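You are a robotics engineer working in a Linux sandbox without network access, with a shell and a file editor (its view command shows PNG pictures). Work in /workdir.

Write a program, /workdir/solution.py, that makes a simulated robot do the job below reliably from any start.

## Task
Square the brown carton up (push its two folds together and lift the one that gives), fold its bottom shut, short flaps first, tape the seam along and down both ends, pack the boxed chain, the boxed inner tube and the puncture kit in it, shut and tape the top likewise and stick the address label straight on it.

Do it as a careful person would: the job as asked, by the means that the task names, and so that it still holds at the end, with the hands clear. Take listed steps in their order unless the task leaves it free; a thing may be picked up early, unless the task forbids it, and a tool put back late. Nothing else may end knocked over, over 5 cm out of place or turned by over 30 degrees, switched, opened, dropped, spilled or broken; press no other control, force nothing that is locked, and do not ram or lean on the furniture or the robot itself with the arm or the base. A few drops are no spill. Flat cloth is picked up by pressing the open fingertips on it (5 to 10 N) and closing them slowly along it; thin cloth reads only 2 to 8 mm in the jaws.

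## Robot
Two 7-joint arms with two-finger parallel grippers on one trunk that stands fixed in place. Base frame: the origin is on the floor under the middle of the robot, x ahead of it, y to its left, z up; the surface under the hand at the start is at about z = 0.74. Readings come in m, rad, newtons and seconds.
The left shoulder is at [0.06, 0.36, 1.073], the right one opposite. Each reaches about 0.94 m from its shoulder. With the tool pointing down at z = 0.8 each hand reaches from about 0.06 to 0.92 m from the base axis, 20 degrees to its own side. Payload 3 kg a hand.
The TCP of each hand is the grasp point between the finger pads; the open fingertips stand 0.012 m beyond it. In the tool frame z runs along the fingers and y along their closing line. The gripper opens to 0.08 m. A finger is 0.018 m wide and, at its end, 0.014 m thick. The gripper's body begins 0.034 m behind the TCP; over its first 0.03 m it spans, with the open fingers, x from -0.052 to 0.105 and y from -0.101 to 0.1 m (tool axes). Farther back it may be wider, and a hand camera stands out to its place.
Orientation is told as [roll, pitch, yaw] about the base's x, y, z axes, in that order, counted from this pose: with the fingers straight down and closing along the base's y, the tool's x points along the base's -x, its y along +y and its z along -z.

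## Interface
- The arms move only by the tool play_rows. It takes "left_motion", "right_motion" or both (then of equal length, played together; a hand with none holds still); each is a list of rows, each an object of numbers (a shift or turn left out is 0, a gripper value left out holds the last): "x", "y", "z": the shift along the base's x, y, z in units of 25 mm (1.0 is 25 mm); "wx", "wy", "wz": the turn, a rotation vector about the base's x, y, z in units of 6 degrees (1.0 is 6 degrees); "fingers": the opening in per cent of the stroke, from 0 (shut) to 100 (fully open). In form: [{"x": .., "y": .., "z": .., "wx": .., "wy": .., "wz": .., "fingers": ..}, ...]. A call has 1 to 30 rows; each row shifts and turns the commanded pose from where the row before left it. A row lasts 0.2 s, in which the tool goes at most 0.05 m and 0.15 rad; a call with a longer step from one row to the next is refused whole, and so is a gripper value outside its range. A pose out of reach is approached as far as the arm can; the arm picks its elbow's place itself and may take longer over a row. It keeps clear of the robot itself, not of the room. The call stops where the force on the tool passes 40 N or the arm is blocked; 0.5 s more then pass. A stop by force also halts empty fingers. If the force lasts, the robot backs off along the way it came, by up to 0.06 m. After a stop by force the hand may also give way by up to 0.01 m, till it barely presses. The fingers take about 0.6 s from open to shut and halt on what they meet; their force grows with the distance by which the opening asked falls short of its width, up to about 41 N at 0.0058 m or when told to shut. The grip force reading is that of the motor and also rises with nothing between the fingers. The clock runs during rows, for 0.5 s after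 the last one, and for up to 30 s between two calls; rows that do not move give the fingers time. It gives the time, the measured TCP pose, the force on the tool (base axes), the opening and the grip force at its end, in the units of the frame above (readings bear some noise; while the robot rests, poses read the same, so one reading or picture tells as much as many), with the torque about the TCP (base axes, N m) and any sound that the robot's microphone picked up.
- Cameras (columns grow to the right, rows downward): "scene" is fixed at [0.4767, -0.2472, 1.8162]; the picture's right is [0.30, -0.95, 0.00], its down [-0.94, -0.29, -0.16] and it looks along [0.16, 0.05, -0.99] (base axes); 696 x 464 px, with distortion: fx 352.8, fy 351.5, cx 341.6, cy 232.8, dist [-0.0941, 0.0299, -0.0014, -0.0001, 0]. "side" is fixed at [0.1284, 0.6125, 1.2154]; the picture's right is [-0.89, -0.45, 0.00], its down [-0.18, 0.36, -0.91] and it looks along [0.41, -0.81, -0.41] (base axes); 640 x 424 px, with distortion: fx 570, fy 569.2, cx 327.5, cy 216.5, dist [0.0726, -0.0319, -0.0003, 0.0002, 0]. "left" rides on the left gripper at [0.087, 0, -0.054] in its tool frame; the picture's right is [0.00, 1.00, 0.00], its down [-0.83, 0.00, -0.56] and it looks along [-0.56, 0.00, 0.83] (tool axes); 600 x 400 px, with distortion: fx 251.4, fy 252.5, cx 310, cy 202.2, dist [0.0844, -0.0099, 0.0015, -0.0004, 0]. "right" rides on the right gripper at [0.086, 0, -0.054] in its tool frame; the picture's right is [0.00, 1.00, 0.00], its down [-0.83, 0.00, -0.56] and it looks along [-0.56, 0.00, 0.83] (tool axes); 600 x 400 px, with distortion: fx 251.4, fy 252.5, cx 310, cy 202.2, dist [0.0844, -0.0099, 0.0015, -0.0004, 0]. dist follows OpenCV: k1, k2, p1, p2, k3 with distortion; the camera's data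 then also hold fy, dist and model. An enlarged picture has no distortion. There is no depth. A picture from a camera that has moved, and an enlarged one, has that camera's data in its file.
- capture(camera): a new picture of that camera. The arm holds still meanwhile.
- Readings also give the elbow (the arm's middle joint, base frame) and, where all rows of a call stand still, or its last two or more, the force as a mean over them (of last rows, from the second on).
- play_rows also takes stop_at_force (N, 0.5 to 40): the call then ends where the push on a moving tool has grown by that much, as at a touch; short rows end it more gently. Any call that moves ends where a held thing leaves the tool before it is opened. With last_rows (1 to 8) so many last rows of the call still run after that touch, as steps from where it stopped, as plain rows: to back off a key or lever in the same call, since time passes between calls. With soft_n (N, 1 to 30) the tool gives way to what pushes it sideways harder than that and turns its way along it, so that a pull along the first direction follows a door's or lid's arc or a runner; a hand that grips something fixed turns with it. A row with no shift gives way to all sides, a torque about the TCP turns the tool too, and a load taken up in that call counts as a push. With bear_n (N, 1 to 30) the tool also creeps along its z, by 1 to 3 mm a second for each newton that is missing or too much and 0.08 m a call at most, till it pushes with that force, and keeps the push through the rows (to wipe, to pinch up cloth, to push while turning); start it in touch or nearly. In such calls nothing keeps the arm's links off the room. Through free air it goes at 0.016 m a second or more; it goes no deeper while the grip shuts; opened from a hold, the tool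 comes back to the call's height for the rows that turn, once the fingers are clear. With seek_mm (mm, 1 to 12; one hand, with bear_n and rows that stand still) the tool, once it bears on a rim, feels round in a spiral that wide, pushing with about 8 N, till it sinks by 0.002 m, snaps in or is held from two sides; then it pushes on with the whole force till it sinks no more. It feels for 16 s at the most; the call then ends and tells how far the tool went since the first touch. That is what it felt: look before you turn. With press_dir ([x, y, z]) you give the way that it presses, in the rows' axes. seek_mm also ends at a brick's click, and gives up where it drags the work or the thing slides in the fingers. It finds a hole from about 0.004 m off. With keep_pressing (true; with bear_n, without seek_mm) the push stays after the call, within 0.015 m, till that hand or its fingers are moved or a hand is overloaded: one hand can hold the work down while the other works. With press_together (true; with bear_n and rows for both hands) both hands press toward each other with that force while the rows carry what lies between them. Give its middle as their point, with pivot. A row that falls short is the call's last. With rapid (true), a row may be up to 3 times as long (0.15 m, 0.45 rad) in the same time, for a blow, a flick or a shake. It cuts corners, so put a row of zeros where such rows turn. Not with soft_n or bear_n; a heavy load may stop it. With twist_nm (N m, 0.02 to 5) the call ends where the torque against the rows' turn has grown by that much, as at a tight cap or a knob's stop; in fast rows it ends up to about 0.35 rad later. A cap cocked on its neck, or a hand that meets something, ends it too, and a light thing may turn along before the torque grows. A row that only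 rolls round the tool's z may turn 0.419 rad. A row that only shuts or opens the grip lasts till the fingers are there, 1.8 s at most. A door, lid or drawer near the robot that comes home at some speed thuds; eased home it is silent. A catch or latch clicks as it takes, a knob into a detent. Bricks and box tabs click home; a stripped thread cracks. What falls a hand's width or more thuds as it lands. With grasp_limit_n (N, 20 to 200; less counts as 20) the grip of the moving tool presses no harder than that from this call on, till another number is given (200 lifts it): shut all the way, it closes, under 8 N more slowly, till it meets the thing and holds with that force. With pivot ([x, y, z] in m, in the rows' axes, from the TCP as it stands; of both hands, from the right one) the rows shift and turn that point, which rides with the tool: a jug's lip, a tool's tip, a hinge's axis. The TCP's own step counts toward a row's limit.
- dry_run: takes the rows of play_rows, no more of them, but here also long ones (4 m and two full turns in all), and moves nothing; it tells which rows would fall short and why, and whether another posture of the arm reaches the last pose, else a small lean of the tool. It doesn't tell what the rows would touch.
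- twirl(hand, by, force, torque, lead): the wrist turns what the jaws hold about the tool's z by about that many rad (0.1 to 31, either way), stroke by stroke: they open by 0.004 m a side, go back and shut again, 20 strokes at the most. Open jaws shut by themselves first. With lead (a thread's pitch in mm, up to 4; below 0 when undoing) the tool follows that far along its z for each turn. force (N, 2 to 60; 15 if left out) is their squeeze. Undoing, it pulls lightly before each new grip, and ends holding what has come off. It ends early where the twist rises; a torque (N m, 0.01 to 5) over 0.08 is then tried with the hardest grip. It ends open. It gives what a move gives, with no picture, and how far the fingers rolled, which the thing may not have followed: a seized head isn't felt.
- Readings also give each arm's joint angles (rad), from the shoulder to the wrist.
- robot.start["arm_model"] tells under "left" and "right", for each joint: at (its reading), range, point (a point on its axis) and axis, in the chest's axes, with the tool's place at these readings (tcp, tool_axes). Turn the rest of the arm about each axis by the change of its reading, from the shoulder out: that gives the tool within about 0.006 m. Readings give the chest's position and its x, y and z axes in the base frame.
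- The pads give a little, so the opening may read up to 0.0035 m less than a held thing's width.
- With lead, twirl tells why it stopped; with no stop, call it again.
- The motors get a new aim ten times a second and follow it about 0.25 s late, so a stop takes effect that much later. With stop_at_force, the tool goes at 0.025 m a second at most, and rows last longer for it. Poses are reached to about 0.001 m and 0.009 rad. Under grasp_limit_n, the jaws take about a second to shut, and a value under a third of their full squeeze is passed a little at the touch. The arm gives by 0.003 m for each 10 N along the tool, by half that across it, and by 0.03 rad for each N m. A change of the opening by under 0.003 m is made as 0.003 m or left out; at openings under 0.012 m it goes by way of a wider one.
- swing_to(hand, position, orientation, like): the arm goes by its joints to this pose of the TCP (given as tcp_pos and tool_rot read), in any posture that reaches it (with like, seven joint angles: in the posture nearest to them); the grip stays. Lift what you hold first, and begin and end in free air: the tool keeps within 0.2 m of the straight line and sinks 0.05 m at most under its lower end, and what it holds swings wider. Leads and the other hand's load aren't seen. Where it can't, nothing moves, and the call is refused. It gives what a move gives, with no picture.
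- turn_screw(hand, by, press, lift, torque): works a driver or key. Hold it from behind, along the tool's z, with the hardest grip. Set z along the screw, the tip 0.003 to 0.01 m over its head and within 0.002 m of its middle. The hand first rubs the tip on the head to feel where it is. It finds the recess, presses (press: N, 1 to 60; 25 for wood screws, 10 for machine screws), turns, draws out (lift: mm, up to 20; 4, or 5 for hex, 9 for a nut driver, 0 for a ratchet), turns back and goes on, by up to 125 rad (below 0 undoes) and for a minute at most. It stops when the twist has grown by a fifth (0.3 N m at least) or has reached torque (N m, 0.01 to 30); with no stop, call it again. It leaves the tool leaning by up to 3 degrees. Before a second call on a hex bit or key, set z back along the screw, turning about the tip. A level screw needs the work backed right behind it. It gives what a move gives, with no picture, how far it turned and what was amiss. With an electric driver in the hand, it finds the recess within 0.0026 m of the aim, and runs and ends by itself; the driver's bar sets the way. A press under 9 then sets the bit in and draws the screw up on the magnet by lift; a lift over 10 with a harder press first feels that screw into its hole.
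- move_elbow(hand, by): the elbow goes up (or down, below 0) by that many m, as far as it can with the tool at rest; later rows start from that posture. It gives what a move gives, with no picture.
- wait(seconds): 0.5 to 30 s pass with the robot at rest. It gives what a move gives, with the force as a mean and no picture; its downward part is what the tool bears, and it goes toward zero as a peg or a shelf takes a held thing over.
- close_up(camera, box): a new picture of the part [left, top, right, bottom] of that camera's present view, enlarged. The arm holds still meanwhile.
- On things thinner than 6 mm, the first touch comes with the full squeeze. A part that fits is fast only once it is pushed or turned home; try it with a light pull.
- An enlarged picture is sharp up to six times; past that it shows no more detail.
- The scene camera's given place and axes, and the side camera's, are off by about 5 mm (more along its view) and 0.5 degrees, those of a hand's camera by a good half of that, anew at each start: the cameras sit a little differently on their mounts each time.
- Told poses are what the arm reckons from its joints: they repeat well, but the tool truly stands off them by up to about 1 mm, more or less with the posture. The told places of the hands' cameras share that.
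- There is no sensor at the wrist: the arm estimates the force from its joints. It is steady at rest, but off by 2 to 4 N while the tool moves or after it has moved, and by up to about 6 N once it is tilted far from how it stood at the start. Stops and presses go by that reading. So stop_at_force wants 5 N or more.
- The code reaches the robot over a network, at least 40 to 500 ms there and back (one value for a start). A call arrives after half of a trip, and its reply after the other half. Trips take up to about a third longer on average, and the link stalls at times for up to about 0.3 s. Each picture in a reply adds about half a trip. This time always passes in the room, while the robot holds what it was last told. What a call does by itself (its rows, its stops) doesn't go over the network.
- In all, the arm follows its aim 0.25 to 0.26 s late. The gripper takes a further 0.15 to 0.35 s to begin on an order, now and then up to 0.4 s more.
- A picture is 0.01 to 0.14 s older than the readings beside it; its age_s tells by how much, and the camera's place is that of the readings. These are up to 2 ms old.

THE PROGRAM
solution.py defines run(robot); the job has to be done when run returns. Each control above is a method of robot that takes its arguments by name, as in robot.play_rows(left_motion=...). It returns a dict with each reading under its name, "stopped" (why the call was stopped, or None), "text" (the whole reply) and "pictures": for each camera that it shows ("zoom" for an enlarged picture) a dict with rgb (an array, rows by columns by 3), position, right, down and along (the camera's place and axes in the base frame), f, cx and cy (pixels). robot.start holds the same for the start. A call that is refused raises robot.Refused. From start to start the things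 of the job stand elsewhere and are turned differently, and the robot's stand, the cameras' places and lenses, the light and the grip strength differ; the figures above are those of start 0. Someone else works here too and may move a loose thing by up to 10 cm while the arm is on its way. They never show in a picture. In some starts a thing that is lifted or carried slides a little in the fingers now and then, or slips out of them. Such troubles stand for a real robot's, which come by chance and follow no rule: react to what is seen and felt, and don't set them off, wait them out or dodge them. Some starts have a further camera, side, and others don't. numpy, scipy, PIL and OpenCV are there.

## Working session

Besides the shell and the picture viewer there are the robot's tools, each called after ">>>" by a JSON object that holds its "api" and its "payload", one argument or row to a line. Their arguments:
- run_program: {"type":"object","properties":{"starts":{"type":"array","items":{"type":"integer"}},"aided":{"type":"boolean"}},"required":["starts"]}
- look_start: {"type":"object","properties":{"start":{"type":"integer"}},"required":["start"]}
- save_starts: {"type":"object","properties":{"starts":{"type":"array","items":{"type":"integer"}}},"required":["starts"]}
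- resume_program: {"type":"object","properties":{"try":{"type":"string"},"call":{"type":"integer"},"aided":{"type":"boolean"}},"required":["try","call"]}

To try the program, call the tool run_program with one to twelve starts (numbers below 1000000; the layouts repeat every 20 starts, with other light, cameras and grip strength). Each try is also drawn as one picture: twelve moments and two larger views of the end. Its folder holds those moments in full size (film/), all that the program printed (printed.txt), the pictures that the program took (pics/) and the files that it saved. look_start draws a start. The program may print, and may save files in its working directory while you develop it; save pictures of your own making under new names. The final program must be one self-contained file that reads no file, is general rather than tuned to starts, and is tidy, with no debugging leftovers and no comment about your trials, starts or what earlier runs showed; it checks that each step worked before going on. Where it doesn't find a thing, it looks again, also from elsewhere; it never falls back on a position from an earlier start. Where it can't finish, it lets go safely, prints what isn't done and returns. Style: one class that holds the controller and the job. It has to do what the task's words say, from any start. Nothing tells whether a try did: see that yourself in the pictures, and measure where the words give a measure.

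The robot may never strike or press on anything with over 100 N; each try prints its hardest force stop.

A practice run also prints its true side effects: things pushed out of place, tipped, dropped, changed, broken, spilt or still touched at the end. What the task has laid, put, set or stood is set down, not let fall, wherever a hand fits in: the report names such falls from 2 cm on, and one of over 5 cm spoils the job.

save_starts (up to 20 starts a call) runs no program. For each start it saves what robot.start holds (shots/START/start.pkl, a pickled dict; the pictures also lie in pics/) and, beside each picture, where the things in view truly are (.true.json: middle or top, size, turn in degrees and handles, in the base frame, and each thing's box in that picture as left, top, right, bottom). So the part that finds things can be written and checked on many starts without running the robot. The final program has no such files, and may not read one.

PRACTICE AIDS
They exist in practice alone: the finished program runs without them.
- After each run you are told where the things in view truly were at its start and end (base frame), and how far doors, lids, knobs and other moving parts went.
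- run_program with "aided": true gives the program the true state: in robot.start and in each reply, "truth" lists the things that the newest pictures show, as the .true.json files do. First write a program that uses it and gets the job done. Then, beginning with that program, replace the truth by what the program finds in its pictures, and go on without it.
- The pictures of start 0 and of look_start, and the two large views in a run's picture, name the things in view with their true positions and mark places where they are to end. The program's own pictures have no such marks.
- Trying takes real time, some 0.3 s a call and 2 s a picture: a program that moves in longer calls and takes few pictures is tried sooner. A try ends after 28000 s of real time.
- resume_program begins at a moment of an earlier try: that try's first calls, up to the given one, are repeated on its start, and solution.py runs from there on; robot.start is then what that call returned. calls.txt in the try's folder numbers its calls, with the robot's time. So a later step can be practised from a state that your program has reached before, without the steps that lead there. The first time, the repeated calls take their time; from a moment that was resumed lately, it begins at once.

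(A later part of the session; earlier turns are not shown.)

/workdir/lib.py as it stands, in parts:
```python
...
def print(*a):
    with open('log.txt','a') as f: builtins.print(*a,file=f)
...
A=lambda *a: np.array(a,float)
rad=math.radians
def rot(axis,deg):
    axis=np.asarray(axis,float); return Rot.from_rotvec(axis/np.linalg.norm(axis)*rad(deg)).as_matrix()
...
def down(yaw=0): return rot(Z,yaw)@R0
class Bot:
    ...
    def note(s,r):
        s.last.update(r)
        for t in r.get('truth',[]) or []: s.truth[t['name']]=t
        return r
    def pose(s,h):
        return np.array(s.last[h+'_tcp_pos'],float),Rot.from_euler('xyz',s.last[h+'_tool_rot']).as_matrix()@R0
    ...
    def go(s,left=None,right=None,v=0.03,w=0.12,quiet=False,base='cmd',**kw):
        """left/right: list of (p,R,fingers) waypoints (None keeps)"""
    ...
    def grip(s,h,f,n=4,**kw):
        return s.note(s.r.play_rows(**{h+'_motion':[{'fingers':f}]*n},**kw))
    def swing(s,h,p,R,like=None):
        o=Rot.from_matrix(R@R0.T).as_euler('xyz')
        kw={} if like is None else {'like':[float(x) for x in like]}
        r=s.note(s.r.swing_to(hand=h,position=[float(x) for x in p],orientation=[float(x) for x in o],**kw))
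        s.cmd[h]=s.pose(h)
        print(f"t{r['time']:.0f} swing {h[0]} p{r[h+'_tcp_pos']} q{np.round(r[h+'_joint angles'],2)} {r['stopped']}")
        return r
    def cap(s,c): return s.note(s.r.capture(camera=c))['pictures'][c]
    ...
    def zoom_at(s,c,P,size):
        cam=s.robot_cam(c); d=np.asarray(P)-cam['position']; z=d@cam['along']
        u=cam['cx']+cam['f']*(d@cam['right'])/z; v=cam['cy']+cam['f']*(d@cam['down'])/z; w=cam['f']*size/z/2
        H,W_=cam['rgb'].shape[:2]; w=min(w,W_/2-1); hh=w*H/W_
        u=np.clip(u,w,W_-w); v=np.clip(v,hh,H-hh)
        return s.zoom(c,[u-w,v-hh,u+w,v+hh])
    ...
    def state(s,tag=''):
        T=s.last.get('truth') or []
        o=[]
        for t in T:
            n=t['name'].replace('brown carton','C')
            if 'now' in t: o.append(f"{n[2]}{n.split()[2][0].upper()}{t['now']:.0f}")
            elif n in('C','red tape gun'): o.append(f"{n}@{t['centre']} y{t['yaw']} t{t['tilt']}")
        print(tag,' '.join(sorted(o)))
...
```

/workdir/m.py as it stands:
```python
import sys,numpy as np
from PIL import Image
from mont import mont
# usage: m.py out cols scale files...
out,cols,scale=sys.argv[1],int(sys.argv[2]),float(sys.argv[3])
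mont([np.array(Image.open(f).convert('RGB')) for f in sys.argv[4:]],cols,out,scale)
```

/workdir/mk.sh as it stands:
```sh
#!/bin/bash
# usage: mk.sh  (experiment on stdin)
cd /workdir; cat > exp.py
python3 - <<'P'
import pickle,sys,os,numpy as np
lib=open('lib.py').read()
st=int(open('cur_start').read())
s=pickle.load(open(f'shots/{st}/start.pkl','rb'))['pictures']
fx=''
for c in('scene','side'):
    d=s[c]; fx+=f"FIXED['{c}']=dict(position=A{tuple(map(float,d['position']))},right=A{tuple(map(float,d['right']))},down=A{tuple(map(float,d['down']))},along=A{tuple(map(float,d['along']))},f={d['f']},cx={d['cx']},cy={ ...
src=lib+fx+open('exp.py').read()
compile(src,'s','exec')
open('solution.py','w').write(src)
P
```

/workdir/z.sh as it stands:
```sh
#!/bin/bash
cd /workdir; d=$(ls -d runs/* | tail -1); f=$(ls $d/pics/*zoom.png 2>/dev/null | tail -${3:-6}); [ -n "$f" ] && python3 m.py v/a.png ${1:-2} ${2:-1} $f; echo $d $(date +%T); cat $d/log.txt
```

```bash
cd /workdir && ./z.sh 3 0.7 3 | cut -c1-250
```

```text
runs/022_start14 06:54:59
 C@[0.439, -0.154, 0.861] y-85.0 t90 bB0 bT0 bW90 fT1 lB0 lT0 lW90 rB-0 rT-0 rW90
t91 swing l p[0.4964, 0.0799, 1.0151] q[-0.05 -0.03  0.61  2.25  0.02  0.91  0.64] None
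t94 swing r p[0.5364, -0.3744, 1.0151] q[-0.12 -0.14  0.09  2.39  0.02  0.9  -0.13] None
0 [-0.5, 1.3, -0.4] [-2.0, -0.4, 0.3] C@[0.443, -0.147, 0.861] y-87.0 t90 bB0 bW91 fB1 lB0 lT0 lW89 rB-0 rT-0 rW89 red tape gun@[0.544, -0.515, 0.769] y-98.0 t0
0 [-0.8, 3.9, -0.6] [-0.2, -2.7, 0.6] C@[0.443, -0.15, 0.861] y-87.0 t90 bB0 bW91 fB1 fT1 lB4 lT0 lW89 rB3 rT-0 rW89
15 [-2.1, 6.5, 0.2] [-1.6, -4.6, 2.3] C@[0.443, -0.152, 0.861] y-87.0 t90 bB0 bW90 fB1 fT0 lB13 lT0 lW90 rB13 rT-0 rW90
30 [-1.9, 6.7, 2.1] [-0.3, -4.1, 2.9] C@[0.443, -0.152, 0.861] y-87.0 t90 bB0 bW90 fB1 fT0 lB28 lT0 lW90 rB27 rT-0 rW90
0 [-0.4, 0.2, -0.7] [-1.4, 1.3, -0.2] C@[0.443, -0.152, 0.861] y-87.0 t90 bB0 bW90 fB1 fT0 lB11 lT0 lW90 rB10 rT-0 rW90
60 [-2.8, 4.7, 4.9] [0.1, -2.4, 5.8] C@[0.443, -0.152, 0.861] y-87.0 t90 bB0 bW90 fB1 fT0 lB57 lT0 lW90 rB56 rT-0 rW90
15 [-1.2, 1.9, 0.2] [-2.0, 2.1, 0.2] C@[0.442, -0.152, 0.861] y-87.0 t90 bB0 bW90 fB1 fT0 lB26 lT0 lW90 rB26 rT-0 rW90
90 [-3.1, 5.4, 5.4] [0.7, -2.3, 7.7] C@[0.443, -0.152, 0.861] y-87.0 t90 bB0 bW90 fB1 fT0 lB83 lT0 lW90 rB83 rT-0 rW90
30 [-0.7, 0.9, -0.6] [-2.7, 0.9, 0.5] C@[0.442, -0.152, 0.861] y-87.0 t90 bB0 bW90 fB1 fT1 lB42 lT0 lW90 rB42 rT-0 rW90
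90 [-1.8, 2.5, 5.3] [0.4, -2.7, 6.0] C@[0.442, -0.152, 0.861] y-87.0 t90 bB0 bW89 fB1 fT0 lB83 lT0 lW91 rB84 rT-0 rW91
30 [0.3, 0.9, -0.2] [-1.9, 1.3, 0.5] C@[0.441, -0.152, 0.861] y-87.0 t90 bB0 bW89 fB1 fT1 lB49 lT0 lW91 rB49 rT-0 rW91
120 [-1.4, 1.1, 5.9] [-2.9, 0.1, 7.0] C@[0.442, -0.153, 0.861] y-87.0 t90 bB0 bT1 bW90 fB1 lB114 lT0 lW90 rB115 rT-0 rW90
135 [0.8, 0.0, 4.8] [-0.6, 1.4, 5.7] C@[0.442, -0.153, 0.861] y-87.0 t90 bB0 bT1 bW90 fB1 lB130 lT0 lW90 rB131 rT-0 rW90
45 [-1.1, 0.1, -0.9] [-0.8, 0.9, -0.8] C@[0.442, -0.152, 0.861] y-87.0 t90 bB0 bT1 bW91 fB1 lB69 lT0 lW89 rB69 rT-0 rW89
 C@[0.442, -0.152, 0.861] y-87.0 t90 bB0 bT1 bW91 fB1 lB69 lT0 lW89 rB69 rT-0 rW89
```

View /workdir/v/a.png

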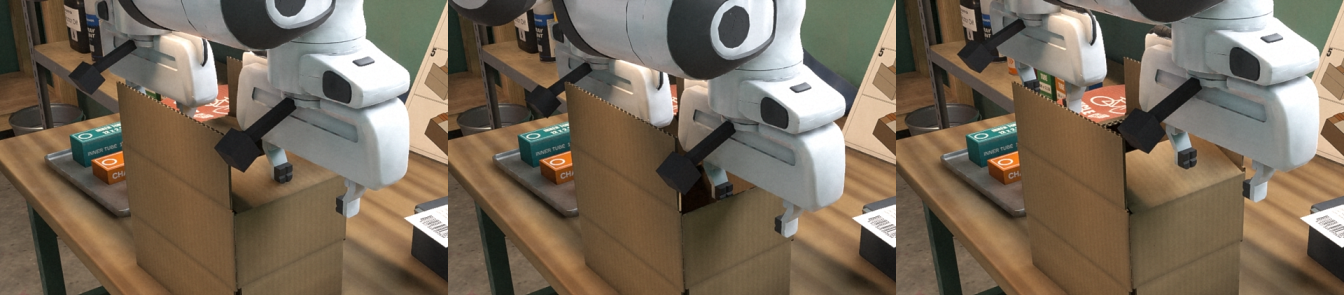

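```bash
cd /workdir
./mk.sh <<'E'
def run(robot):
    b=Bot(robot); b.state()
    yaw=-87; u=rot(Z,yaw)@X; v=np.cross(Z,u); c=A(.5185,-.1495,0)
    def push(s,th,r,off=0,t=0):
        inw=-s*u; hinge=c+s*u*.112+Z*.903
        e=Z*math.cos(rad(th))+inw*math.sin(rad(th)); n=-inw*math.cos(rad(th))+Z*math.sin(rad(th))
        R=rot(u,-t)@down(yaw+90)
        tip=hinge+e*r+n*(.002+off)   # outer-lower edge of inner finger (inner-lower when past 90)
        return (tip-inw*(.054 if th<=90 else .054-min(.014,(th-90)/15*.014))-R@A(0,0,.012),R,100)
    def arc(ths,r,off=0,t=0):
        rr=b.go(left=[push(-1,a,r,off,t) for a in ths],right=[push(1,a,r,off,t) for a in ths],v=.012,quiet=True); b.state(f"{ths[-1]} {rr['left_force']} {rr['right_force']}")
    arc([140],.037); arc([147],.04); arc([153],.04)
    b.note(robot.wait(seconds=8)); b.state()
    arc([135,120,105,90,75,60],.03,.005)
    b.note(robot.wait(seconds=5)); b.state()
    b.go(left=(b.pose('left')[0]+Z*.11,),right=(b.pose('right')[0]+Z*.11,),quiet=True)
    b.cap('scene'); b.state();b.zoom_at('side',c+Z*.92,.4);b.zoom_at('scene',c+Z*.92,.4)
E
```

```text
(no output)
```

>>> {"api": "resume_program", "payload": {
  "try": "022_start14",
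  "call": 55,
  "aided": true
}}

```text
start 14: the program ran to its end; ended at 150 s after 10 calls; force stops 0; side effects: none; picture: runs/023_start14/film.png
truly, at the start (base frame, m): brown carton middle [0.569, -0.099, 0.742], turned -86.0 degrees; boxed chain middle [0.553, 0.209, 0.757], turned 4.0 degrees; brown carton inside top [0.53, -0.102, 0.819], turned -86.0 degrees; boxed inner tube middle [0.547, 0.289, 0.766], turned 4.0 degrees; puncture kit middle [0.56, 0.129, 0.756], turned 4.0 degrees; address label middle [0.744, -0.305, 0.815], turned -98.0 degrees; brown carton back wall middle [0.579, -0.249, 0.751], turned to 178.0 degrees (shut 90.0, open 0.0); brown carton back top flap middle [0.663, -0.244, 0.751], turned to 0.0 degrees (shut 90.0, open 0.0); brown carton right wall middle [0.581, -0.284, 0.744], turned to 2.0 degrees (shut 90.0, open 0.0); brown carton right top flap middle [0.661, -0.279, 0.744], turned to 0.0 degrees (shut 90.0, open 0.0); brown carton back bottom flap middle [0.495, -0.254, 0.751], turned to 0.0 degrees (shut 90.0, open 0.0); order tray middle [0.553, 0.209, 0.747], turned -86.0 degrees; brown carton right bottom flap middle [0.501, -0.289, 0.744], turned to -0.0 degrees (shut 90.0, open 0.0); label feeder middle [0.769, -0.309, 0.777], turned -98.0 degrees; brown carton front top flap middle [0.653, -0.094, 0.742], turned to 0.0 degrees (shut 90.0, open 0.0); brown carton left wall middle [0.567, -0.064, 0.749], turned to 2.0 degrees (shut 90.0, open 0.0)
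truly, at the end (base frame, m): brown carton middle [0.441, -0.153, 0.861], turned -87.0 degrees; boxed chain middle [0.553, 0.209, 0.757], turned 4.0 degrees; brown carton inside top [0.518, -0.149, 0.901], turned -87.0 degrees; boxed inner tube middle [0.547, 0.289, 0.766], turned 4.0 degrees; address label middle [0.744, -0.305, 0.815], turned -98.0 degrees; brown carton left bottom flap middle [0.514, -0.075, 0.901], turned to 92.6 degrees (shut 90.0, open 0.0); brown carton right bottom flap middle [0.522, -0.222, 0.901], turned to 94.0 degrees (shut 90.0, open 0.0); brown carton left wall middle [0.512, -0.037, 0.861], turned to 89.9 degrees (shut 90.0, open 0.0); brown carton right wall middle [0.524, -0.261, 0.861], turned to 89.9 degrees (shut 90.0, open 0.0); brown carton back bottom flap middle [0.595, -0.145, 0.945], turned to 0.0 degrees (shut 90.0, open 0.0); brown carton front bottom flap middle [0.442, -0.153, 0.945], turned to 0.6 degrees (shut 90.0, open 0.0); brown carton back wall middle [0.595, -0.145, 0.861], turned to 90.1 degrees (shut 90.0, open 0.0); brown carton left top flap middle [0.512, -0.037, 0.782], turned to 0.0 degrees (shut 90.0, open 0.0); brown carton right top flap middle [0.524, -0.261, 0.782], turned to -0.0 degrees (shut 90.0, open 0.0); brown carton front top flap middle [0.442, -0.153, 0.778], turned to 1.2 degrees (shut 90.0, open 0.0); brown carton back top flap middle [0.594, -0.145, 0.778], turned to 0.3 degrees (shut 90.0, open 0.0)
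truly, parts that move: brown carton back wall turns from 90 (shut) to 0 (open) degrees: 178 at the start, 89.4 to 178 on the way, 90.1 at the end; brown carton back top flap turns from 90 (shut) to 0 (open) degrees: 0 at the start, 0 to 0.9 on the way, 0.3 at the end; brown carton right wall turns from 90 (shut) to 0 (open) degrees: 2 at the start, 2 to 90.6 on the way, 89.9 at the end; brown carton right top flap turns from 90 (shut) to 0 (open) degrees: 0 at the start, 0 to 0 on the way, -0 at the end; brown carton back bottom flap turns from 90 (shut) to 0 (open) degrees: 0 at the start, 0 to 0 on the way, 0 at the end; brown carton right bottom flap turns from 90 (shut) to 0 (open) degrees: -0 at the start, -0 to 155.4 on the way, 94 at the end; brown carton front top flap turns from 90 (shut) to 0 (open) degrees: 0 at the start, 0 to 1.3 on the way, 1.2 at the end; brown carton left wall turns from 90 (shut) to 0 (open) degrees: 2 at the start, 2 to 90.6 on the way, 89.9 at the end
```

```bash
cd /workdir && ./z.sh 2 0.9 2 | cut -c1-250
```

```text
runs/023_start14 06:56:40
 C@[0.442, -0.153, 0.861] y-87.0 t90 bB0 bT1 bW90 fB1 lB130 lT0 lW90 rB131 rT-0 rW90
140 [0.1, -0.6, 2.7] [-1.6, 2.7, 5.6] C@[0.442, -0.153, 0.861] y-87.0 t90 bB0 bT0 bW90 fB1 lB141 lT0 lW90 rB141 rT-0 rW90
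147 [-0.3, -0.8, 3.7] [-1.3, 1.8, 4.9] C@[0.441, -0.153, 0.861] y-87.0 t90 bB0 bT0 bW90 fB1 lB147 lT0 lW90 rB149 rT-0 rW90
153 [0.1, -2.7, 1.5] [-0.3, 3.0, 3.0] C@[0.441, -0.153, 0.861] y-87.0 t90 bB0 bW90 fB1 fT1 lB153 lT0 lW90 rB155 rT-0 rW90
 C@[0.441, -0.153, 0.861] y-87.0 t90 bB0 bW90 fB1 fT1 lB153 lT0 lW90 rB155 rT-0 rW90
60 [-1.1, 1.0, -1.7] [0.6, 0.9, 0.8] C@[0.441, -0.153, 0.861] y-87.0 t90 bB0 bT0 bW90 fB1 lB93 lT0 lW90 rB94 rT-0 rW90
 C@[0.441, -0.153, 0.861] y-87.0 t90 bB0 bT0 bW90 fB1 lB93 lT0 lW90 rB94 rT-0 rW90
 C@[0.441, -0.153, 0.861] y-87.0 t90 bB0 bT0 bW90 fB1 fT1 lB93 lT0 lW90 rB94 rT-0 rW90
```

View /workdir/v/a.png

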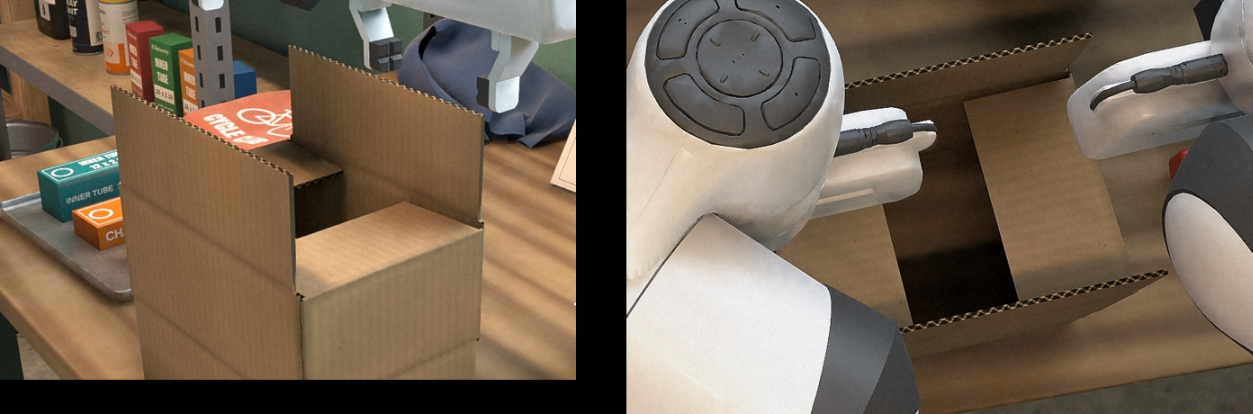

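```bash
cd /workdir
./mk.sh <<'E'
def run(robot):
    b=Bot(robot); b.state()
    yaw=-87; u=rot(Z,yaw)@X; v=np.cross(Z,u); c=A(.5185,-.1495,0)
    b.go(left=(b.pose('left')[0]+Z*.11,),right=(b.pose('right')[0]+Z*.11,),quiet=True)
    b.go(left=(A(.5,.25,1.05),down(-80)),right=(c+v*.077+Z*1.03,down(yaw+180),50),quiet=True)
    b.go(right=(c+v*.077+Z*.968,),v=.015,quiet=True); r=b.grip('right',0); b.state(r['right_finger_gap'])
    c1=A(.60,-.10,0); W=[]
    for k in np.linspace(0,1,7):
        Q=rot(Z,-83*k); W.append((c+(c1-c)*k+Q@v*.077+Z*(.976 if 0<k<1 else .969),Q@down(yaw+180)))
    b.go(right=[(c+v*.077+Z*.976,)]+W[1:-1]+[(W[-1][0]+Z*.007,W[-1][1])],w=.1); b.state('carry')
    b.go(right=W[-1],quiet=True); b.grip('right',50); b.go(right=(W[-1][0]+Z*.06,),quiet=True); b.cap('scene'); b.state('yawed')
    c=(np.array(b.truth['brown carton back wall']['centre'])+b.truth['brown carton']['centre'])/2; c[2]=0; print(c)
    yaw=b.truth['brown carton']['yaw']+180; d=rot(Z,yaw)@X; n_=np.cross(Z,d)
    def push(s,th,r,off=0,t=32):
        inw=-s*n_; hinge=c+s*n_*.077+Z*.907
        e=Z*math.cos(rad(th))+inw*math.sin(rad(th)); n=-inw*math.cos(rad(th))+Z*math.sin(rad(th))
        R=rot(d,-s*t)@down(yaw-s*90)
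        sup=.009*(abs(n@R[:,0])+abs(n@R[:,2]))
        return (hinge+e*r+n*(.002+sup+off)-R@A(0,0,.003),R,100)
    def arc(ths,r,off=0):
        rr=b.go(left=[push(1,a,r,off) for a in ths],right=[push(-1,a,r,off) for a in ths],v=.012,quiet=True); b.state(f"{ths[-1]} {rr['left_force']} {rr['right_force']}")
    b.go(left=push(1,0,.14,.04),right=push(-1,0,.14,.04))
    arc([0],.055,.03); arc([0],.055); arc([10],.055); arc([20],.055); arc([30,45],.052); b.zoom_at('side',c+Z*.9,.4); arc([60,75],.05); arc([90],.05)
    b.zoom_at('side',c+Z*.9,.4)
E
```

```text
(no output)
```

>>> {"api": "resume_program", "payload": {
  "try": "022_start14",
  "call": 59,
  "aided": true
}}

```text
start 14: the program ran to its end; ended at 174 s after 19 calls; force stops 3, the hardest at 56 N; side effects: parcel back bottom is still touched; parcel front bottom is still touched; picture: runs/024_start14/film.png
truly, at the start (base frame, m): brown carton middle [0.569, -0.099, 0.742], turned -86.0 degrees; boxed chain middle [0.553, 0.209, 0.757], turned 4.0 degrees; brown carton inside top [0.53, -0.102, 0.819], turned -86.0 degrees; boxed inner tube middle [0.547, 0.289, 0.766], turned 4.0 degrees; puncture kit middle [0.56, 0.129, 0.756], turned 4.0 degrees; address label middle [0.744, -0.305, 0.815], turned -98.0 degrees; brown carton back wall middle [0.579, -0.249, 0.751], turned to 178.0 degrees (shut 90.0, open 0.0); brown carton back top flap middle [0.663, -0.244, 0.751], turned to 0.0 degrees (shut 90.0, open 0.0); brown carton right wall middle [0.581, -0.284, 0.744], turned to 2.0 degrees (shut 90.0, open 0.0); brown carton right top flap middle [0.661, -0.279, 0.744], turned to 0.0 degrees (shut 90.0, open 0.0); brown carton back bottom flap middle [0.495,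 -0.254, 0.751], turned to 0.0 degrees (shut 90.0, open 0.0); order tray middle [0.553, 0.209, 0.747], turned -86.0 degrees; brown carton right bottom flap middle [0.501, -0.289, 0.744], turned to -0.0 degrees (shut 90.0, open 0.0); label feeder middle [0.769, -0.309, 0.777], turned -98.0 degrees; brown carton front top flap middle [0.653, -0.094, 0.742], turned to 0.0 degrees (shut 90.0, open 0.0); brown carton left wall middle [0.567, -0.064, 0.749], turned to 2.0 degrees (shut 90.0, open 0.0)
truly, at the end (base frame, m): brown carton middle [0.598, -0.033, 0.861], turned -171.0 degrees; boxed chain middle [0.553, 0.209, 0.757], turned 4.0 degrees; brown carton inside top [0.61, -0.109, 0.901], turned -171.0 degrees; boxed inner tube middle [0.547, 0.289, 0.766], turned 4.0 degrees; puncture kit middle [0.56, 0.129, 0.756], turned 4.0 degrees; address label middle [0.744, -0.305, 0.815], turned -98.0 degrees; brown carton front bottom flap middle [0.599, -0.038, 0.945], turned to 7.3 degrees (shut 90.0, open 0.0); brown carton back bottom flap middle [0.621, -0.18, 0.945], turned to 7.3 degrees (shut 90.0, open 0.0); brown carton back wall middle [0.622, -0.185, 0.861], turned to 90.1 degrees (shut 90.0, open 0.0); brown carton left bottom flap middle [0.685, -0.097, 0.917], turned to 68.7 degrees (shut 90.0, open 0.0); brown carton right bottom flap middle [0.535, -0.121, 0.917], turned to 69.1 degrees (shut 90.0, open 0.0); brown carton left wall middle [0.72, -0.091, 0.861], turned to 89.9 degrees (shut 90.0, open 0.0); brown carton right wall middle [0.5, -0.126, 0.861], turned to 89.9 degrees (shut 90.0, open 0.0); brown carton front top flap middle [0.598, -0.032, 0.778], turned to -1.3 degrees (shut 90.0, open 0.0); brown carton back top flap middle [0.622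, -0.184, 0.778], turned to 1.4 degrees (shut 90.0, open 0.0); brown carton left top flap middle [0.72, -0.091, 0.782], turned to 0.0 degrees (shut 90.0, open 0.0)
truly, parts that move: brown carton back wall turns from 90 (shut) to 0 (open) degrees: 178 at the start, 89.5 to 178 on the way, 90.1 at the end; brown carton back top flap turns from 90 (shut) to 0 (open) degrees: 0 at the start, 0 to 1.4 on the way, 1.4 at the end; brown carton right wall turns from 90 (shut) to 0 (open) degrees: 2 at the start, 2 to 90.5 on the way, 89.9 at the end; brown carton right top flap turns from 90 (shut) to 0 (open) degrees: 0 at the start, 0 to 0 on the way, -0 at the end; brown carton back bottom flap turns from 90 (shut) to 0 (open) degrees: 0 at the start, -1.9 to 7.6 on the way, 7.3 at the end; brown carton right bottom flap turns from 90 (shut) to 0 (open) degrees: -0 at the start, -0 to 130.9 on the way, 69.1 at the end; brown carton front top flap turns from 90 (shut) to 0 (open) degrees: 0 at the start, -1.4 to 1 on the way, -1.3 at the end; brown carton left wall turns from 90 (shut) to 0 (open) degrees: 2 at the start, 2 to 90.5 on the way, 89.9 at the end
```

```bash
cd /workdir && ./z.sh 2 0.8 2 | cut -c1-250
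```

```text
runs/024_start14 06:58:40
 C@[0.442, -0.152, 0.861] y-87.0 t90 bB0 bT1 bW91 fB1 lB69 lT0 lW89 rB69 rT-0 rW89
0.0032 C@[0.442, -0.15, 0.861] y-87.0 t90 bB-0 bT1 bW92 fB1 lB69 lT0 lW88 rB69 rT-0 rW88
t154 r p[ 0.6128 -0.176   0.9764] err[-0.6 -0.2  0.4] 0.6d F[0.1, 0.1, 0.1] gap0.0032 q[ 0.29  0.21  0.03  2.05 -0.01  0.88  0.14]
carry C@[0.592, -0.027, 0.864] y-169.0 t88 bB-2 bT1 bW93 fB1 fT1 lB69 lT0 lW87 rB69 rT-0 rW87
yawed C@[0.593, -0.026, 0.861] y-170.0 t90 bB-0 bT1 bW93 fB1 lB69 lT0 lW87 rB69 rT-0 rW87
[ 0.6035 -0.102   0.    ]
t163 l p[0.5801 0.0283 1.0504] err[-0.3 -0.7  0.9] 0.1d F[-0.3, 0.2, -0.2] gap0.0799 q[ 0.16  0.1   0.34  2.11  0.66  0.67 -1.37]
t163 r p[ 0.6256 -0.2337  1.0504] err[-1.  -0.7  0.9] 0.4d F[-2.5, 0.2, 0.0] gap0.0799 q[ 0.03  0.15  0.04  1.96  0.6   1.16 -1.97]
0 [-2.2, 0.4, 0.2] [-2.4, -0.3, 0.5] C@[0.593, -0.026, 0.861] y-170.0 t90 bB-0 bT1 bW93 fB1 fT1 lB69 lT0 lW87 rB69 rW87
0 [-2.3, 0.9, -1.2] [-2.4, -1.6, 0.8] C@[0.593, -0.026, 0.861] y-170.0 t90 bB-0 bT1 bW93 fB1 fT1 lB69 lW87 rB69 rT-0 rW87
10 [-2.5, 4.4, -1.7] [-2.0, -5.0, 1.0] C@[0.59, -0.028, 0.861] y-170.0 t90 bB7 bT1 bW90 fB7 fT1 lB69 lT0 lW90 rB69 rW90
t168 l p[ 0.5918 -0.0199  0.9672] err[1.1 9.7 1. ] 0.4d F[-6.8, 21.8, -0.4] gap0.0799 q[ 0.24  0.33  0.36  2.04  0.64  0.49 -1.37]
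t168 r p[ 0.6195 -0.187   0.9686] err[  3.2 -12.6   2.4] 0.8d F[2.8, -22.2, -0.1] gap0.0799 q[ 0.08  0.25  0.1   2.05  0.66  0.95 -2.  ]
20 [-6.8, 21.8, -0.4] [2.8, -22.2, -0.1] C@[0.592, -0.029, 0.861] y-170.0 t90 bB8 bT1 bW90 fB8 fT1 lB69 lT0 lW90 rB69 rW90
STOP stopped in row 3 (left hand): the force on the tool passed its limit at 54 
t170 l p[ 0.5946 -0.021   0.966 ] err[-0.1 30.9 10.6] 0.8d F[-1.2, 3.1, -0.3] gap0.0799 q[ 0.24  0.34  0.36  2.03  0.63  0.5  -1.36]
t170 r p[ 0.6224 -0.1896  0.9674] err[ 10.1 -37.5  12. ] 1.3d F[-0.4, -4.1, -1.1] gap0.0799 q[ 0.08  0.26  0.09  2.05  0.65  0.94 -1.99]
45 [-1.2, 3.1, -0.3] [-0.4, -4.1, -1.1] C@[0.594, -0.03, 0.861] y-171.0 t90 bB7 bT1 bW90 fB7 fT-0 lB69 lT0 lW90 rB69 rW90
STOP stopped in row 4 (left hand): the force on the tool passed its limit at 56 
t172 l p[ 0.5983 -0.0221  0.9649] err[ 0.7 46.7 29.6] 1.1d F[-2.3, 4.0, 0.2] gap0.0799 q[ 0.24  0.36  0.36  2.01  0.62  0.5  -1.36]
t172 r p[ 0.6236 -0.191   0.9665] err[ 14.2 -55.8  31.2] 1.6d F[-0.3, -3.7, 1.7] gap0.0799 q[ 0.08  0.26  0.1   2.05  0.65  0.94 -1.99]
75 [-2.3, 4.0, 0.2] [-0.3, -3.7, 1.7] C@[0.597, -0.031, 0.861] y-171.0 t90 bB7 bT1 bW90 fB7 fT-1 lB69 lT0 lW90 rB69 rW90
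STOP stopped in row 4 (left hand): the force on the tool passed its limit at 54 
t173 l p[ 0.6011 -0.0227  0.9622] err[ 2.6 51.1 38.3] 1.2d F[-1.6, 4.5, -0.1] gap0.0799 q[ 0.24  0.37  0.36  2.    0.61  0.5  -1.36]
t173 r p[ 0.6252 -0.1925  0.9641] err[ 16.7 -62.3  40.2] 1.8d F[1.0, -4.0, -0.4] gap0.0799 q[ 0.07  0.26  0.1   2.04  0.65  0.93 -1.99]
90 [-1.6, 4.5, -0.1] [1.0, -4.0, -0.4] C@[0.598, -0.033, 0.861] y-171.0 t90 bB7 bT1 bW90 fB7 fT-1 lB69 lT0 lW90 rB69 rW90
```

View /workdir/v/a.png

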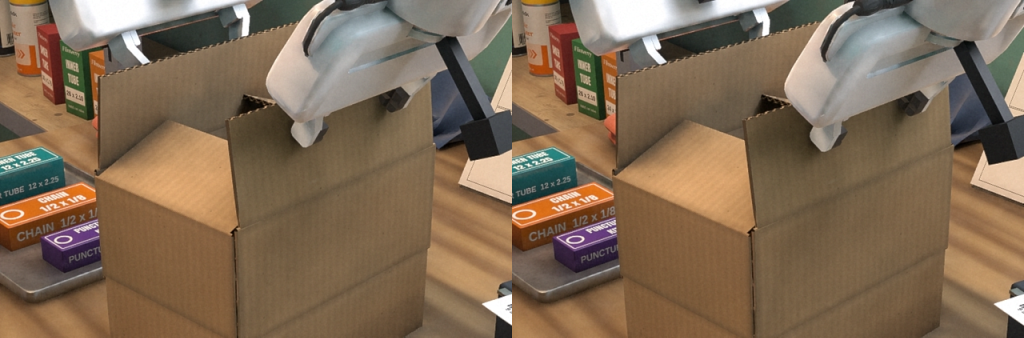

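```bash
cd /workdir
sed -i 's/    b.go(left=(b.pose(.left.)\[0\]+Z\*.11,),right=(b.pose(.right.)\[0\]+Z\*.11,),quiet=True)//' exp.py && sed -i 's/arc(\[10\],.055); arc(\[20\],.055); arc(\[30,45\],.052); b.zoom_at(.side.,c+Z\*.9,.4); arc(\[60,75\],.05); arc(\[90\],.05)/arc([10,20],.055); arc([30,45],.052); arc([60,75],.05); arc([85],.05); arc([92],.05); b.note(robot.wait(seconds=10)); b.zoom_at("side",c+Z*.9,.4); arc([75,60,45,30],.05,.005)/' exp.py && cp exp.py e.tmp && ./mk.sh < e.tmp; tail -1 runs/023_start14/calls.txt
```

```text
65 149.6 s close_up
```

>>> {"api": "resume_program", "payload": {
  "try": "023_start14",
  "call": 65,
  "aided": true
}}

```text
start 14: the program ran to its end; ended at 194 s after 20 calls; force stops 0; side effects: none; picture: runs/025_start14/film.png
truly, at the start (base frame, m): brown carton middle [0.569, -0.099, 0.742], turned -86.0 degrees; boxed chain middle [0.553, 0.209, 0.757], turned 4.0 degrees; brown carton inside top [0.53, -0.102, 0.819], turned -86.0 degrees; boxed inner tube middle [0.547, 0.289, 0.766], turned 4.0 degrees; puncture kit middle [0.56, 0.129, 0.756], turned 4.0 degrees; address label middle [0.744, -0.305, 0.815], turned -98.0 degrees; brown carton back wall middle [0.579, -0.249, 0.751], turned to 178.0 degrees (shut 90.0, open 0.0); brown carton back top flap middle [0.663, -0.244, 0.751], turned to 0.0 degrees (shut 90.0, open 0.0); brown carton right wall middle [0.581, -0.284, 0.744], turned to 2.0 degrees (shut 90.0, open 0.0); brown carton right top flap middle [0.661, -0.279, 0.744], turned to 0.0 degrees (shut 90.0, open 0.0); brown carton back bottom flap middle [0.495, -0.254, 0.751], turned to 0.0 degrees (shut 90.0, open 0.0); order tray middle [0.553, 0.209, 0.747], turned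 -86.0 degrees; brown carton right bottom flap middle [0.501, -0.289, 0.744], turned to -0.0 degrees (shut 90.0, open 0.0); label feeder middle [0.769, -0.309, 0.777], turned -98.0 degrees; brown carton front top flap middle [0.653, -0.094, 0.742], turned to 0.0 degrees (shut 90.0, open 0.0); brown carton left wall middle [0.567, -0.064, 0.749], turned to 2.0 degrees (shut 90.0, open 0.0)
truly, at the end (base frame, m): brown carton middle [0.596, -0.026, 0.861], turned -170.0 degrees; boxed chain middle [0.553, 0.209, 0.757], turned 4.0 degrees; brown carton inside top [0.609, -0.102, 0.901], turned -170.0 degrees; boxed inner tube middle [0.547, 0.289, 0.766], turned 4.0 degrees; puncture kit middle [0.56, 0.129, 0.756], turned 4.0 degrees; address label middle [0.744, -0.305, 0.815], turned -98.0 degrees; brown carton front bottom flap middle [0.601, -0.055, 0.931], turned to 50.9 degrees (shut 90.0, open 0.0); brown carton back bottom flap middle [0.61, -0.149, 0.931], turned to 51.8 degrees (shut 90.0, open 0.0); brown carton back wall middle [0.616, -0.179, 0.861], turned to 92.6 degrees (shut 90.0, open 0.0); brown carton left bottom flap middle [0.678, -0.088, 0.902], turned to 92.5 degrees (shut 90.0, open 0.0); brown carton right bottom flap middle [0.533, -0.116, 0.901], turned to 93.9 degrees (shut 90.0, open 0.0); brown carton left wall middle [0.716, -0.083, 0.861], turned to 87.4 degrees (shut 90.0, open 0.0); brown carton right wall middle [0.495, -0.122, 0.861], turned to 87.4 degrees (shut 90.0, open 0.0); brown carton back top flap middle [0.616, -0.178, 0.778], turned to 0.2 degrees (shut 90.0, open 0.0); brown carton front top flap middle [0.596, -0.027, 0.778], turned to 1.2 degrees (shut 90.0, open 0.0); brown carton left top flap middle [0.716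, -0.083, 0.782], turned to 0.0 degrees (shut 90.0, open 0.0)
truly, parts that move: brown carton back wall turns from 90 (shut) to 0 (open) degrees: 178 at the start, 89.5 to 178 on the way, 92.6 at the end; brown carton back top flap turns from 90 (shut) to 0 (open) degrees: 0 at the start, 0 to 0.8 on the way, 0.2 at the end; brown carton right wall turns from 90 (shut) to 0 (open) degrees: 2 at the start, 2 to 90.5 on the way, 87.4 at the end; brown carton right top flap turns from 90 (shut) to 0 (open) degrees: 0 at the start, 0 to 0 on the way, -0 at the end; brown carton back bottom flap turns from 90 (shut) to 0 (open) degrees: 0 at the start, -1.9 to 88.4 on the way, 51.8 at the end; brown carton right bottom flap turns from 90 (shut) to 0 (open) degrees: -0 at the start, -0 to 155.4 on the way, 93.9 at the end; brown carton front top flap turns from 90 (shut) to 0 (open) degrees: 0 at the start, 0 to 1.3 on the way, 1.2 at the end; brown carton left wall turns from 90 (shut) to 0 (open) degrees: 2 at the start, 2 to 90.5 on the way, 87.4 at the end
```

```bash
cd /workdir && ./z.sh 2 0.8 2 | cut -c1-200; tail -1 runs/025_start14/calls.txt
```

```text
runs/025_start14 07:02:42
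 C@[0.441, -0.153, 0.861] y-87.0 t90 bB0 bW90 fB1 fT1 lB93 lT0 lW90 rB94 rT-0 rW90
0.0032 C@[0.442, -0.152, 0.861] y-87.0 t90 bB-0 bT0 bW90 fB1 lB92 lT0 lW90 rB94 rT-0 rW90
t162 r p[ 0.6127 -0.1761  0.9768] err[-0.7 -0.3  0.8] 0.2d F[-1.7, 0.5, -0.6] gap0.0032 q[ 0.29  0.21  0.03  2.05 -0.01  0.88  0.15]
carry C@[0.595, -0.026, 0.865] y-170.0 t88 bB-2 bT0 bW93 fB1 fT1 lB92 lT0 lW87 rB94 rT-0 rW87
yawed C@[0.595, -0.026, 0.861] y-170.0 t90 bB-0 bT0 bW93 fB1 lB92 lT0 lW87 rB94 rT-0 rW87
[ 0.605 -0.102  0.   ]
t170 l p[0.5832 0.0284 1.0503] err[ 1.3 -0.6  0.8] 0.1d F[-1.5, -0.2, 0.1] gap0.0799 q[ 0.17  0.11  0.34  2.1   0.65  0.68 -1.36]
t170 r p[ 0.6279 -0.2333  1.051 ] err[-0.2 -0.3  1.5] 0.2d F[-2.2, -0.3, 0.2] gap0.0799 q[ 0.02  0.16  0.05  1.96  0.6   1.17 -1.96]
0 [-1.6, 0.1, 0.0] [-2.4, -1.3, 2.8] C@[0.595, -0.026, 0.861] y-170.0 t90 bB-0 bT0 bW93 fB1 fT1 lB92 lT0 lW87 rB94 rW87
0 [-2.5, 1.6, -0.9] [-2.4, -0.2, -0.9] C@[0.595, -0.026, 0.861] y-170.0 t90 bB-0 bT0 bW93 fB1 fT1 lB92 lT0 lW87 rB94 rW87
t175 r p[ 0.6188 -0.179   0.9672] err[ 1.  -4.6  1. ] 0.3d F[-2.1, -8.7, 0.5] gap0.0799 q[ 0.08  0.26  0.11  2.05  0.67  0.95 -1.99]
20 [-3.2, 9.6, -1.2] [-2.1, -8.7, 0.5] C@[0.595, -0.027, 0.862] y-170.0 t90 bB15 bT0 bW93 fB16 fT1 lB92 lT0 lW87 rB94 rW87
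t176 r p[ 0.6155 -0.157   0.9567] err[ 1.7 -4.9  1.3] 0.2d F[-0.4, -8.8, 1.9] gap0.0799 q[ 0.1   0.28  0.13  2.05  0.68  0.91 -1.97]
45 [-2.0, 8.5, 0.3] [-0.4, -8.8, 1.9] C@[0.596, -0.026, 0.861] y-170.0 t90 bB40 bT0 bW92 fB42 fT1 lB92 lT0 lW88 rB94 rW88
t178 l p[ 0.6013 -0.0665  0.9384] err[2.2 2.3 3.1] 0.3d F[-2.0, 8.3, 3.9] gap0.0799 q[ 0.32  0.47  0.35  1.93  0.58  0.43 -1.3 ]
t178 r p[ 0.6123 -0.1401  0.939 ] err[ 1.4 -4.9  3.7] 0.3d F[0.4, -6.3, 5.9] gap0.0799 q[ 0.12  0.31  0.15  2.06  0.7   0.86 -1.97]
75 [-2.0, 8.3, 3.9] [0.4, -6.3, 5.9] C@[0.596, -0.026, 0.861] y-170.0 t90 bB68 bT0 bW93 fB70 fT1 lB92 lT0 lW87 rB94 rW87
t179 l p[ 0.602  -0.0712  0.9318] err[2.2 1.2 3.8] 0.2d F[-2.2, 6.8, 4.9] gap0.0799 q[ 0.33  0.5   0.35  1.92  0.58  0.42 -1.29]
t179 r p[ 0.6115 -0.1348  0.9318] err[ 1.3 -3.2  3.8] 0.2d F[-2.7, -6.8, 5.6] gap0.0799 q[ 0.13  0.33  0.15  2.06  0.7   0.84 -1.98]
85 [-2.2, 6.8, 4.9] [-2.7, -6.8, 5.6] C@[0.596, -0.026, 0.861] y-170.0 t90 bB80 bT0 bW93 fB80 fT1 lB92 lT0 lW87 rB94 rW87
t180 l p[ 0.6023 -0.0732  0.9262] err[2.2 1.1 3.9] 0.2d F[-1.7, 4.4, 4.7] gap0.0799 q[ 0.33  0.51  0.35  1.91  0.58  0.41 -1.3 ]
t180 r p[ 0.611 -0.133  0.926] err[ 1.1 -3.3  3.7] 0.1d F[-1.4, -5.5, 5.3] gap0.0799 q[ 0.13  0.34  0.16  2.06  0.71  0.83 -1.98]
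92 [-1.7, 4.4, 4.7] [-1.4, -5.5, 5.3] C@[0.596, -0.026, 0.861] y-170.0 t90 bB88 bT0 bW93 fB87 fT1 lB92 lT0 lW87 rB94 rW87
30 [-1.7, -0.3, -0.5] [-1.4, -0.4, -1.0] C@[0.596, -0.026, 0.861] y-170.0 t90 bB52 bT0 bW93 fB51 fT1 lB92 lT0 lW87 rB94 rW87
85 193.8 s close_up
```

View /workdir/v/a.png

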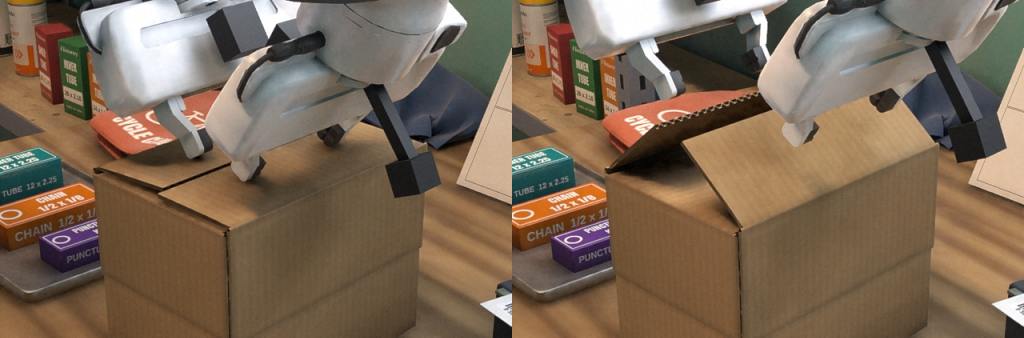

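```bash
cd /workdir
./mk.sh <<'E'
def run(robot):
    b=Bot(robot); b.state()
    c=A(.606,-.1025,0); yaw=10; d=rot(Z,yaw)@X; n=np.cross(Z,d); top=.909
    b.go(left=(b.pose('left')[0]+Z*.06+n*.03,),right=(b.pose('right')[0]+Z*.06-n*.03,),quiet=True)
    Rl=rot(n,-30)@down(yaw); hold=lambda z:(c-d*.06+Z*z-Rl@A(.009,0,.012),Rl,80)
    b.go(right=(A(.5,-.5,1.0),down(-90)),quiet=True) if 0 else b.swing('right',A(.5,-.48,1.0),down(-90),like=[0,0,0,2.3,0,.8,1.4])
    b.go(left=hold(top+.08)); b.go(left=hold(top+.045),quiet=True); b.go(left=hold(top-.005),v=.008); b.state('held')
    b.cap('right'); g=b.truth['red tape gun']
    gy=g['yaw']; u=rot(Z,gy)@X; v=np.cross(Z,u); o=A(*g['centre'][:2],.74); G=np.column_stack([u,v,Z])
    P=o+G@A(-.04,-.0178,.027); R=down(gy)
    b.go(right=(P+Z*.1,R,60),quiet=True); b.go(right=(P,R,60),v=.015); b.grip('right',0,5)
    b.go(right=(P+Z*.25,R),v=.02,quiet=True)
    Rg=G.T@R; pg=G.T@(P-o)-A(.1418,-.0481,.029)
    def hand(s,z,psi):
        Gw=rot(n,psi)@np.column_stack([-Z,d,-n]); return c+d*s+Z*z+Gw@pg,Gw@Rg
    p,R2=hand(.16,top+.03,15)
    b.go(right=[(A(.65,-.35,1.12),Slerp([0,1],Rot.from_matrix([R,R2]))(.5).as_matrix()),(p,R2)])
    b.go(right=hand(.14,top-.05,15)); b.zoom_at('scene',c+d*.12+Z*.9,.3)
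    def st(tag):
        r=b.note(robot.wait(seconds=.5)); b.state(f"{tag} {r['right_force']} {r['right_torque']} L{r['left_force']} {[t for t in r['truth'] if 'tape' in t['name'] and 'gun' not in t['name']]}")
    st('air')
    b.go(right=hand(.122,top-.05,15),v=.004); st('press')
    b.go(right=hand(.122,top-.003,15),v=.006); st('up')
    b.go(right=[hand(.112+.010*math.cos(a),top-.002+.012*math.sin(a),15) for a in np.radians([30,60,90])],v=.004); st('corner')
    b.go(right=hand(.04,top+.010,15),v=.008); st('top'); b.zoom_at('scene',c+d*.1+Z*.9,.3); b.zoom_at('side',c+d*.1+Z*.9,.3)
E
```

```text
(no output)
```

>>> {"api": "resume_program", "payload": {
  "try": "025_start14",
  "call": 85,
  "aided": true
}}

```text
start 14: the program ran to its end; ended at 241 s after 24 calls; force stops 0; side effects: parcel back bottom is still touched; parcel front bottom is still touched; parcel gun is still touched; picture: runs/026_start14/film.png
truly, at the start (base frame, m): brown carton middle [0.569, -0.099, 0.742], turned -86.0 degrees; boxed chain middle [0.553, 0.209, 0.757], turned 4.0 degrees; brown carton inside top [0.53, -0.102, 0.819], turned -86.0 degrees; boxed inner tube middle [0.547, 0.289, 0.766], turned 4.0 degrees; puncture kit middle [0.56, 0.129, 0.756], turned 4.0 degrees; address label middle [0.744, -0.305, 0.815], turned -98.0 degrees; brown carton back wall middle [0.579, -0.249, 0.751], turned to 178.0 degrees (shut 90.0, open 0.0); brown carton back top flap middle [0.663, -0.244, 0.751], turned to 0.0 degrees (shut 90.0, open 0.0); brown carton right wall middle [0.581, -0.284, 0.744], turned to 2.0 degrees (shut 90.0, open 0.0); brown carton right top flap middle [0.661, -0.279, 0.744], turned to 0.0 degrees (shut 90.0, open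 0.0); brown carton back bottom flap middle [0.495, -0.254, 0.751], turned to 0.0 degrees (shut 90.0, open 0.0); order tray middle [0.553, 0.209, 0.747], turned -86.0 degrees; brown carton right bottom flap middle [0.501, -0.289, 0.744], turned to -0.0 degrees (shut 90.0, open 0.0); label feeder middle [0.769, -0.309, 0.777], turned -98.0 degrees; brown carton front top flap middle [0.653, -0.094, 0.742], turned to 0.0 degrees (shut 90.0, open 0.0); brown carton left wall middle [0.567, -0.064, 0.749], turned to 2.0 degrees (shut 90.0, open 0.0)
truly, at the end (base frame, m): brown carton middle [0.594, -0.027, 0.861], turned -170.0 degrees; boxed chain middle [0.553, 0.209, 0.757], turned 4.0 degrees; brown carton inside top [0.608, -0.102, 0.901], turned -170.0 degrees; boxed inner tube middle [0.547, 0.289, 0.766], turned 4.0 degrees; puncture kit middle [0.56, 0.129, 0.756], turned 4.0 degrees; address label middle [0.744, -0.305, 0.815], turned -98.0 degrees; brown carton right bottom flap middle [0.532, -0.117, 0.901], turned to 93.9 degrees (shut 90.0, open 0.0); red tape gun middle [0.714, -0.104, 1.044], turned -159.0 degrees; brown carton back bottom flap middle [0.608, -0.142, 0.907], turned to 90.4 degrees (shut 90.0, open 0.0); brown carton front bottom flap middle [0.601, -0.064, 0.907], turned to 90.4 degrees (shut 90.0, open 0.0); brown carton right wall middle [0.494, -0.122, 0.861], turned to 87.4 degrees (shut 90.0, open 0.0); brown carton back wall middle [0.614, -0.179, 0.861], turned to 92.6 degrees (shut 90.0, open 0.0); brown carton left bottom flap middle [0.677, -0.089, 0.902], turned to 92.5 degrees (shut 90.0, open 0.0); brown carton right top flap middle [0.494, -0.122, 0.781], turned to -0.0 degrees (shut 90.0, open 0.0); brown carton back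 top flap middle [0.614, -0.179, 0.778], turned to 0.2 degrees (shut 90.0, open 0.0); brown carton front top flap middle [0.595, -0.028, 0.778], turned to 1.2 degrees (shut 90.0, open 0.0)
truly, parts that move: brown carton back wall turns from 90 (shut) to 0 (open) degrees: 178 at the start, 90.1 to 178 on the way, 92.6 at the end; brown carton back top flap turns from 90 (shut) to 0 (open) degrees: 0 at the start, 0 to 0.6 on the way, 0.2 at the end; brown carton right wall turns from 90 (shut) to 0 (open) degrees: 2 at the start, 2 to 89.9 on the way, 87.4 at the end; brown carton right top flap turns from 90 (shut) to 0 (open) degrees: 0 at the start, 0 to 0 on the way, -0 at the end; brown carton back bottom flap turns from 90 (shut) to 0 (open) degrees: 0 at the start, -1.9 to 90.4 on the way, 90.4 at the end; brown carton right bottom flap turns from 90 (shut) to 0 (open) degrees: -0 at the start, -0 to 94 on the way, 93.9 at the end; brown carton front top flap turns from 90 (shut) to 0 (open) degrees: 0 at the start, 0 to 1.3 on the way, 1.2 at the end; brown carton left wall turns from 90 (shut) to 0 (open) degrees: 2 at the start, 2 to 89.9 on the way, 87.4 at the end
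```

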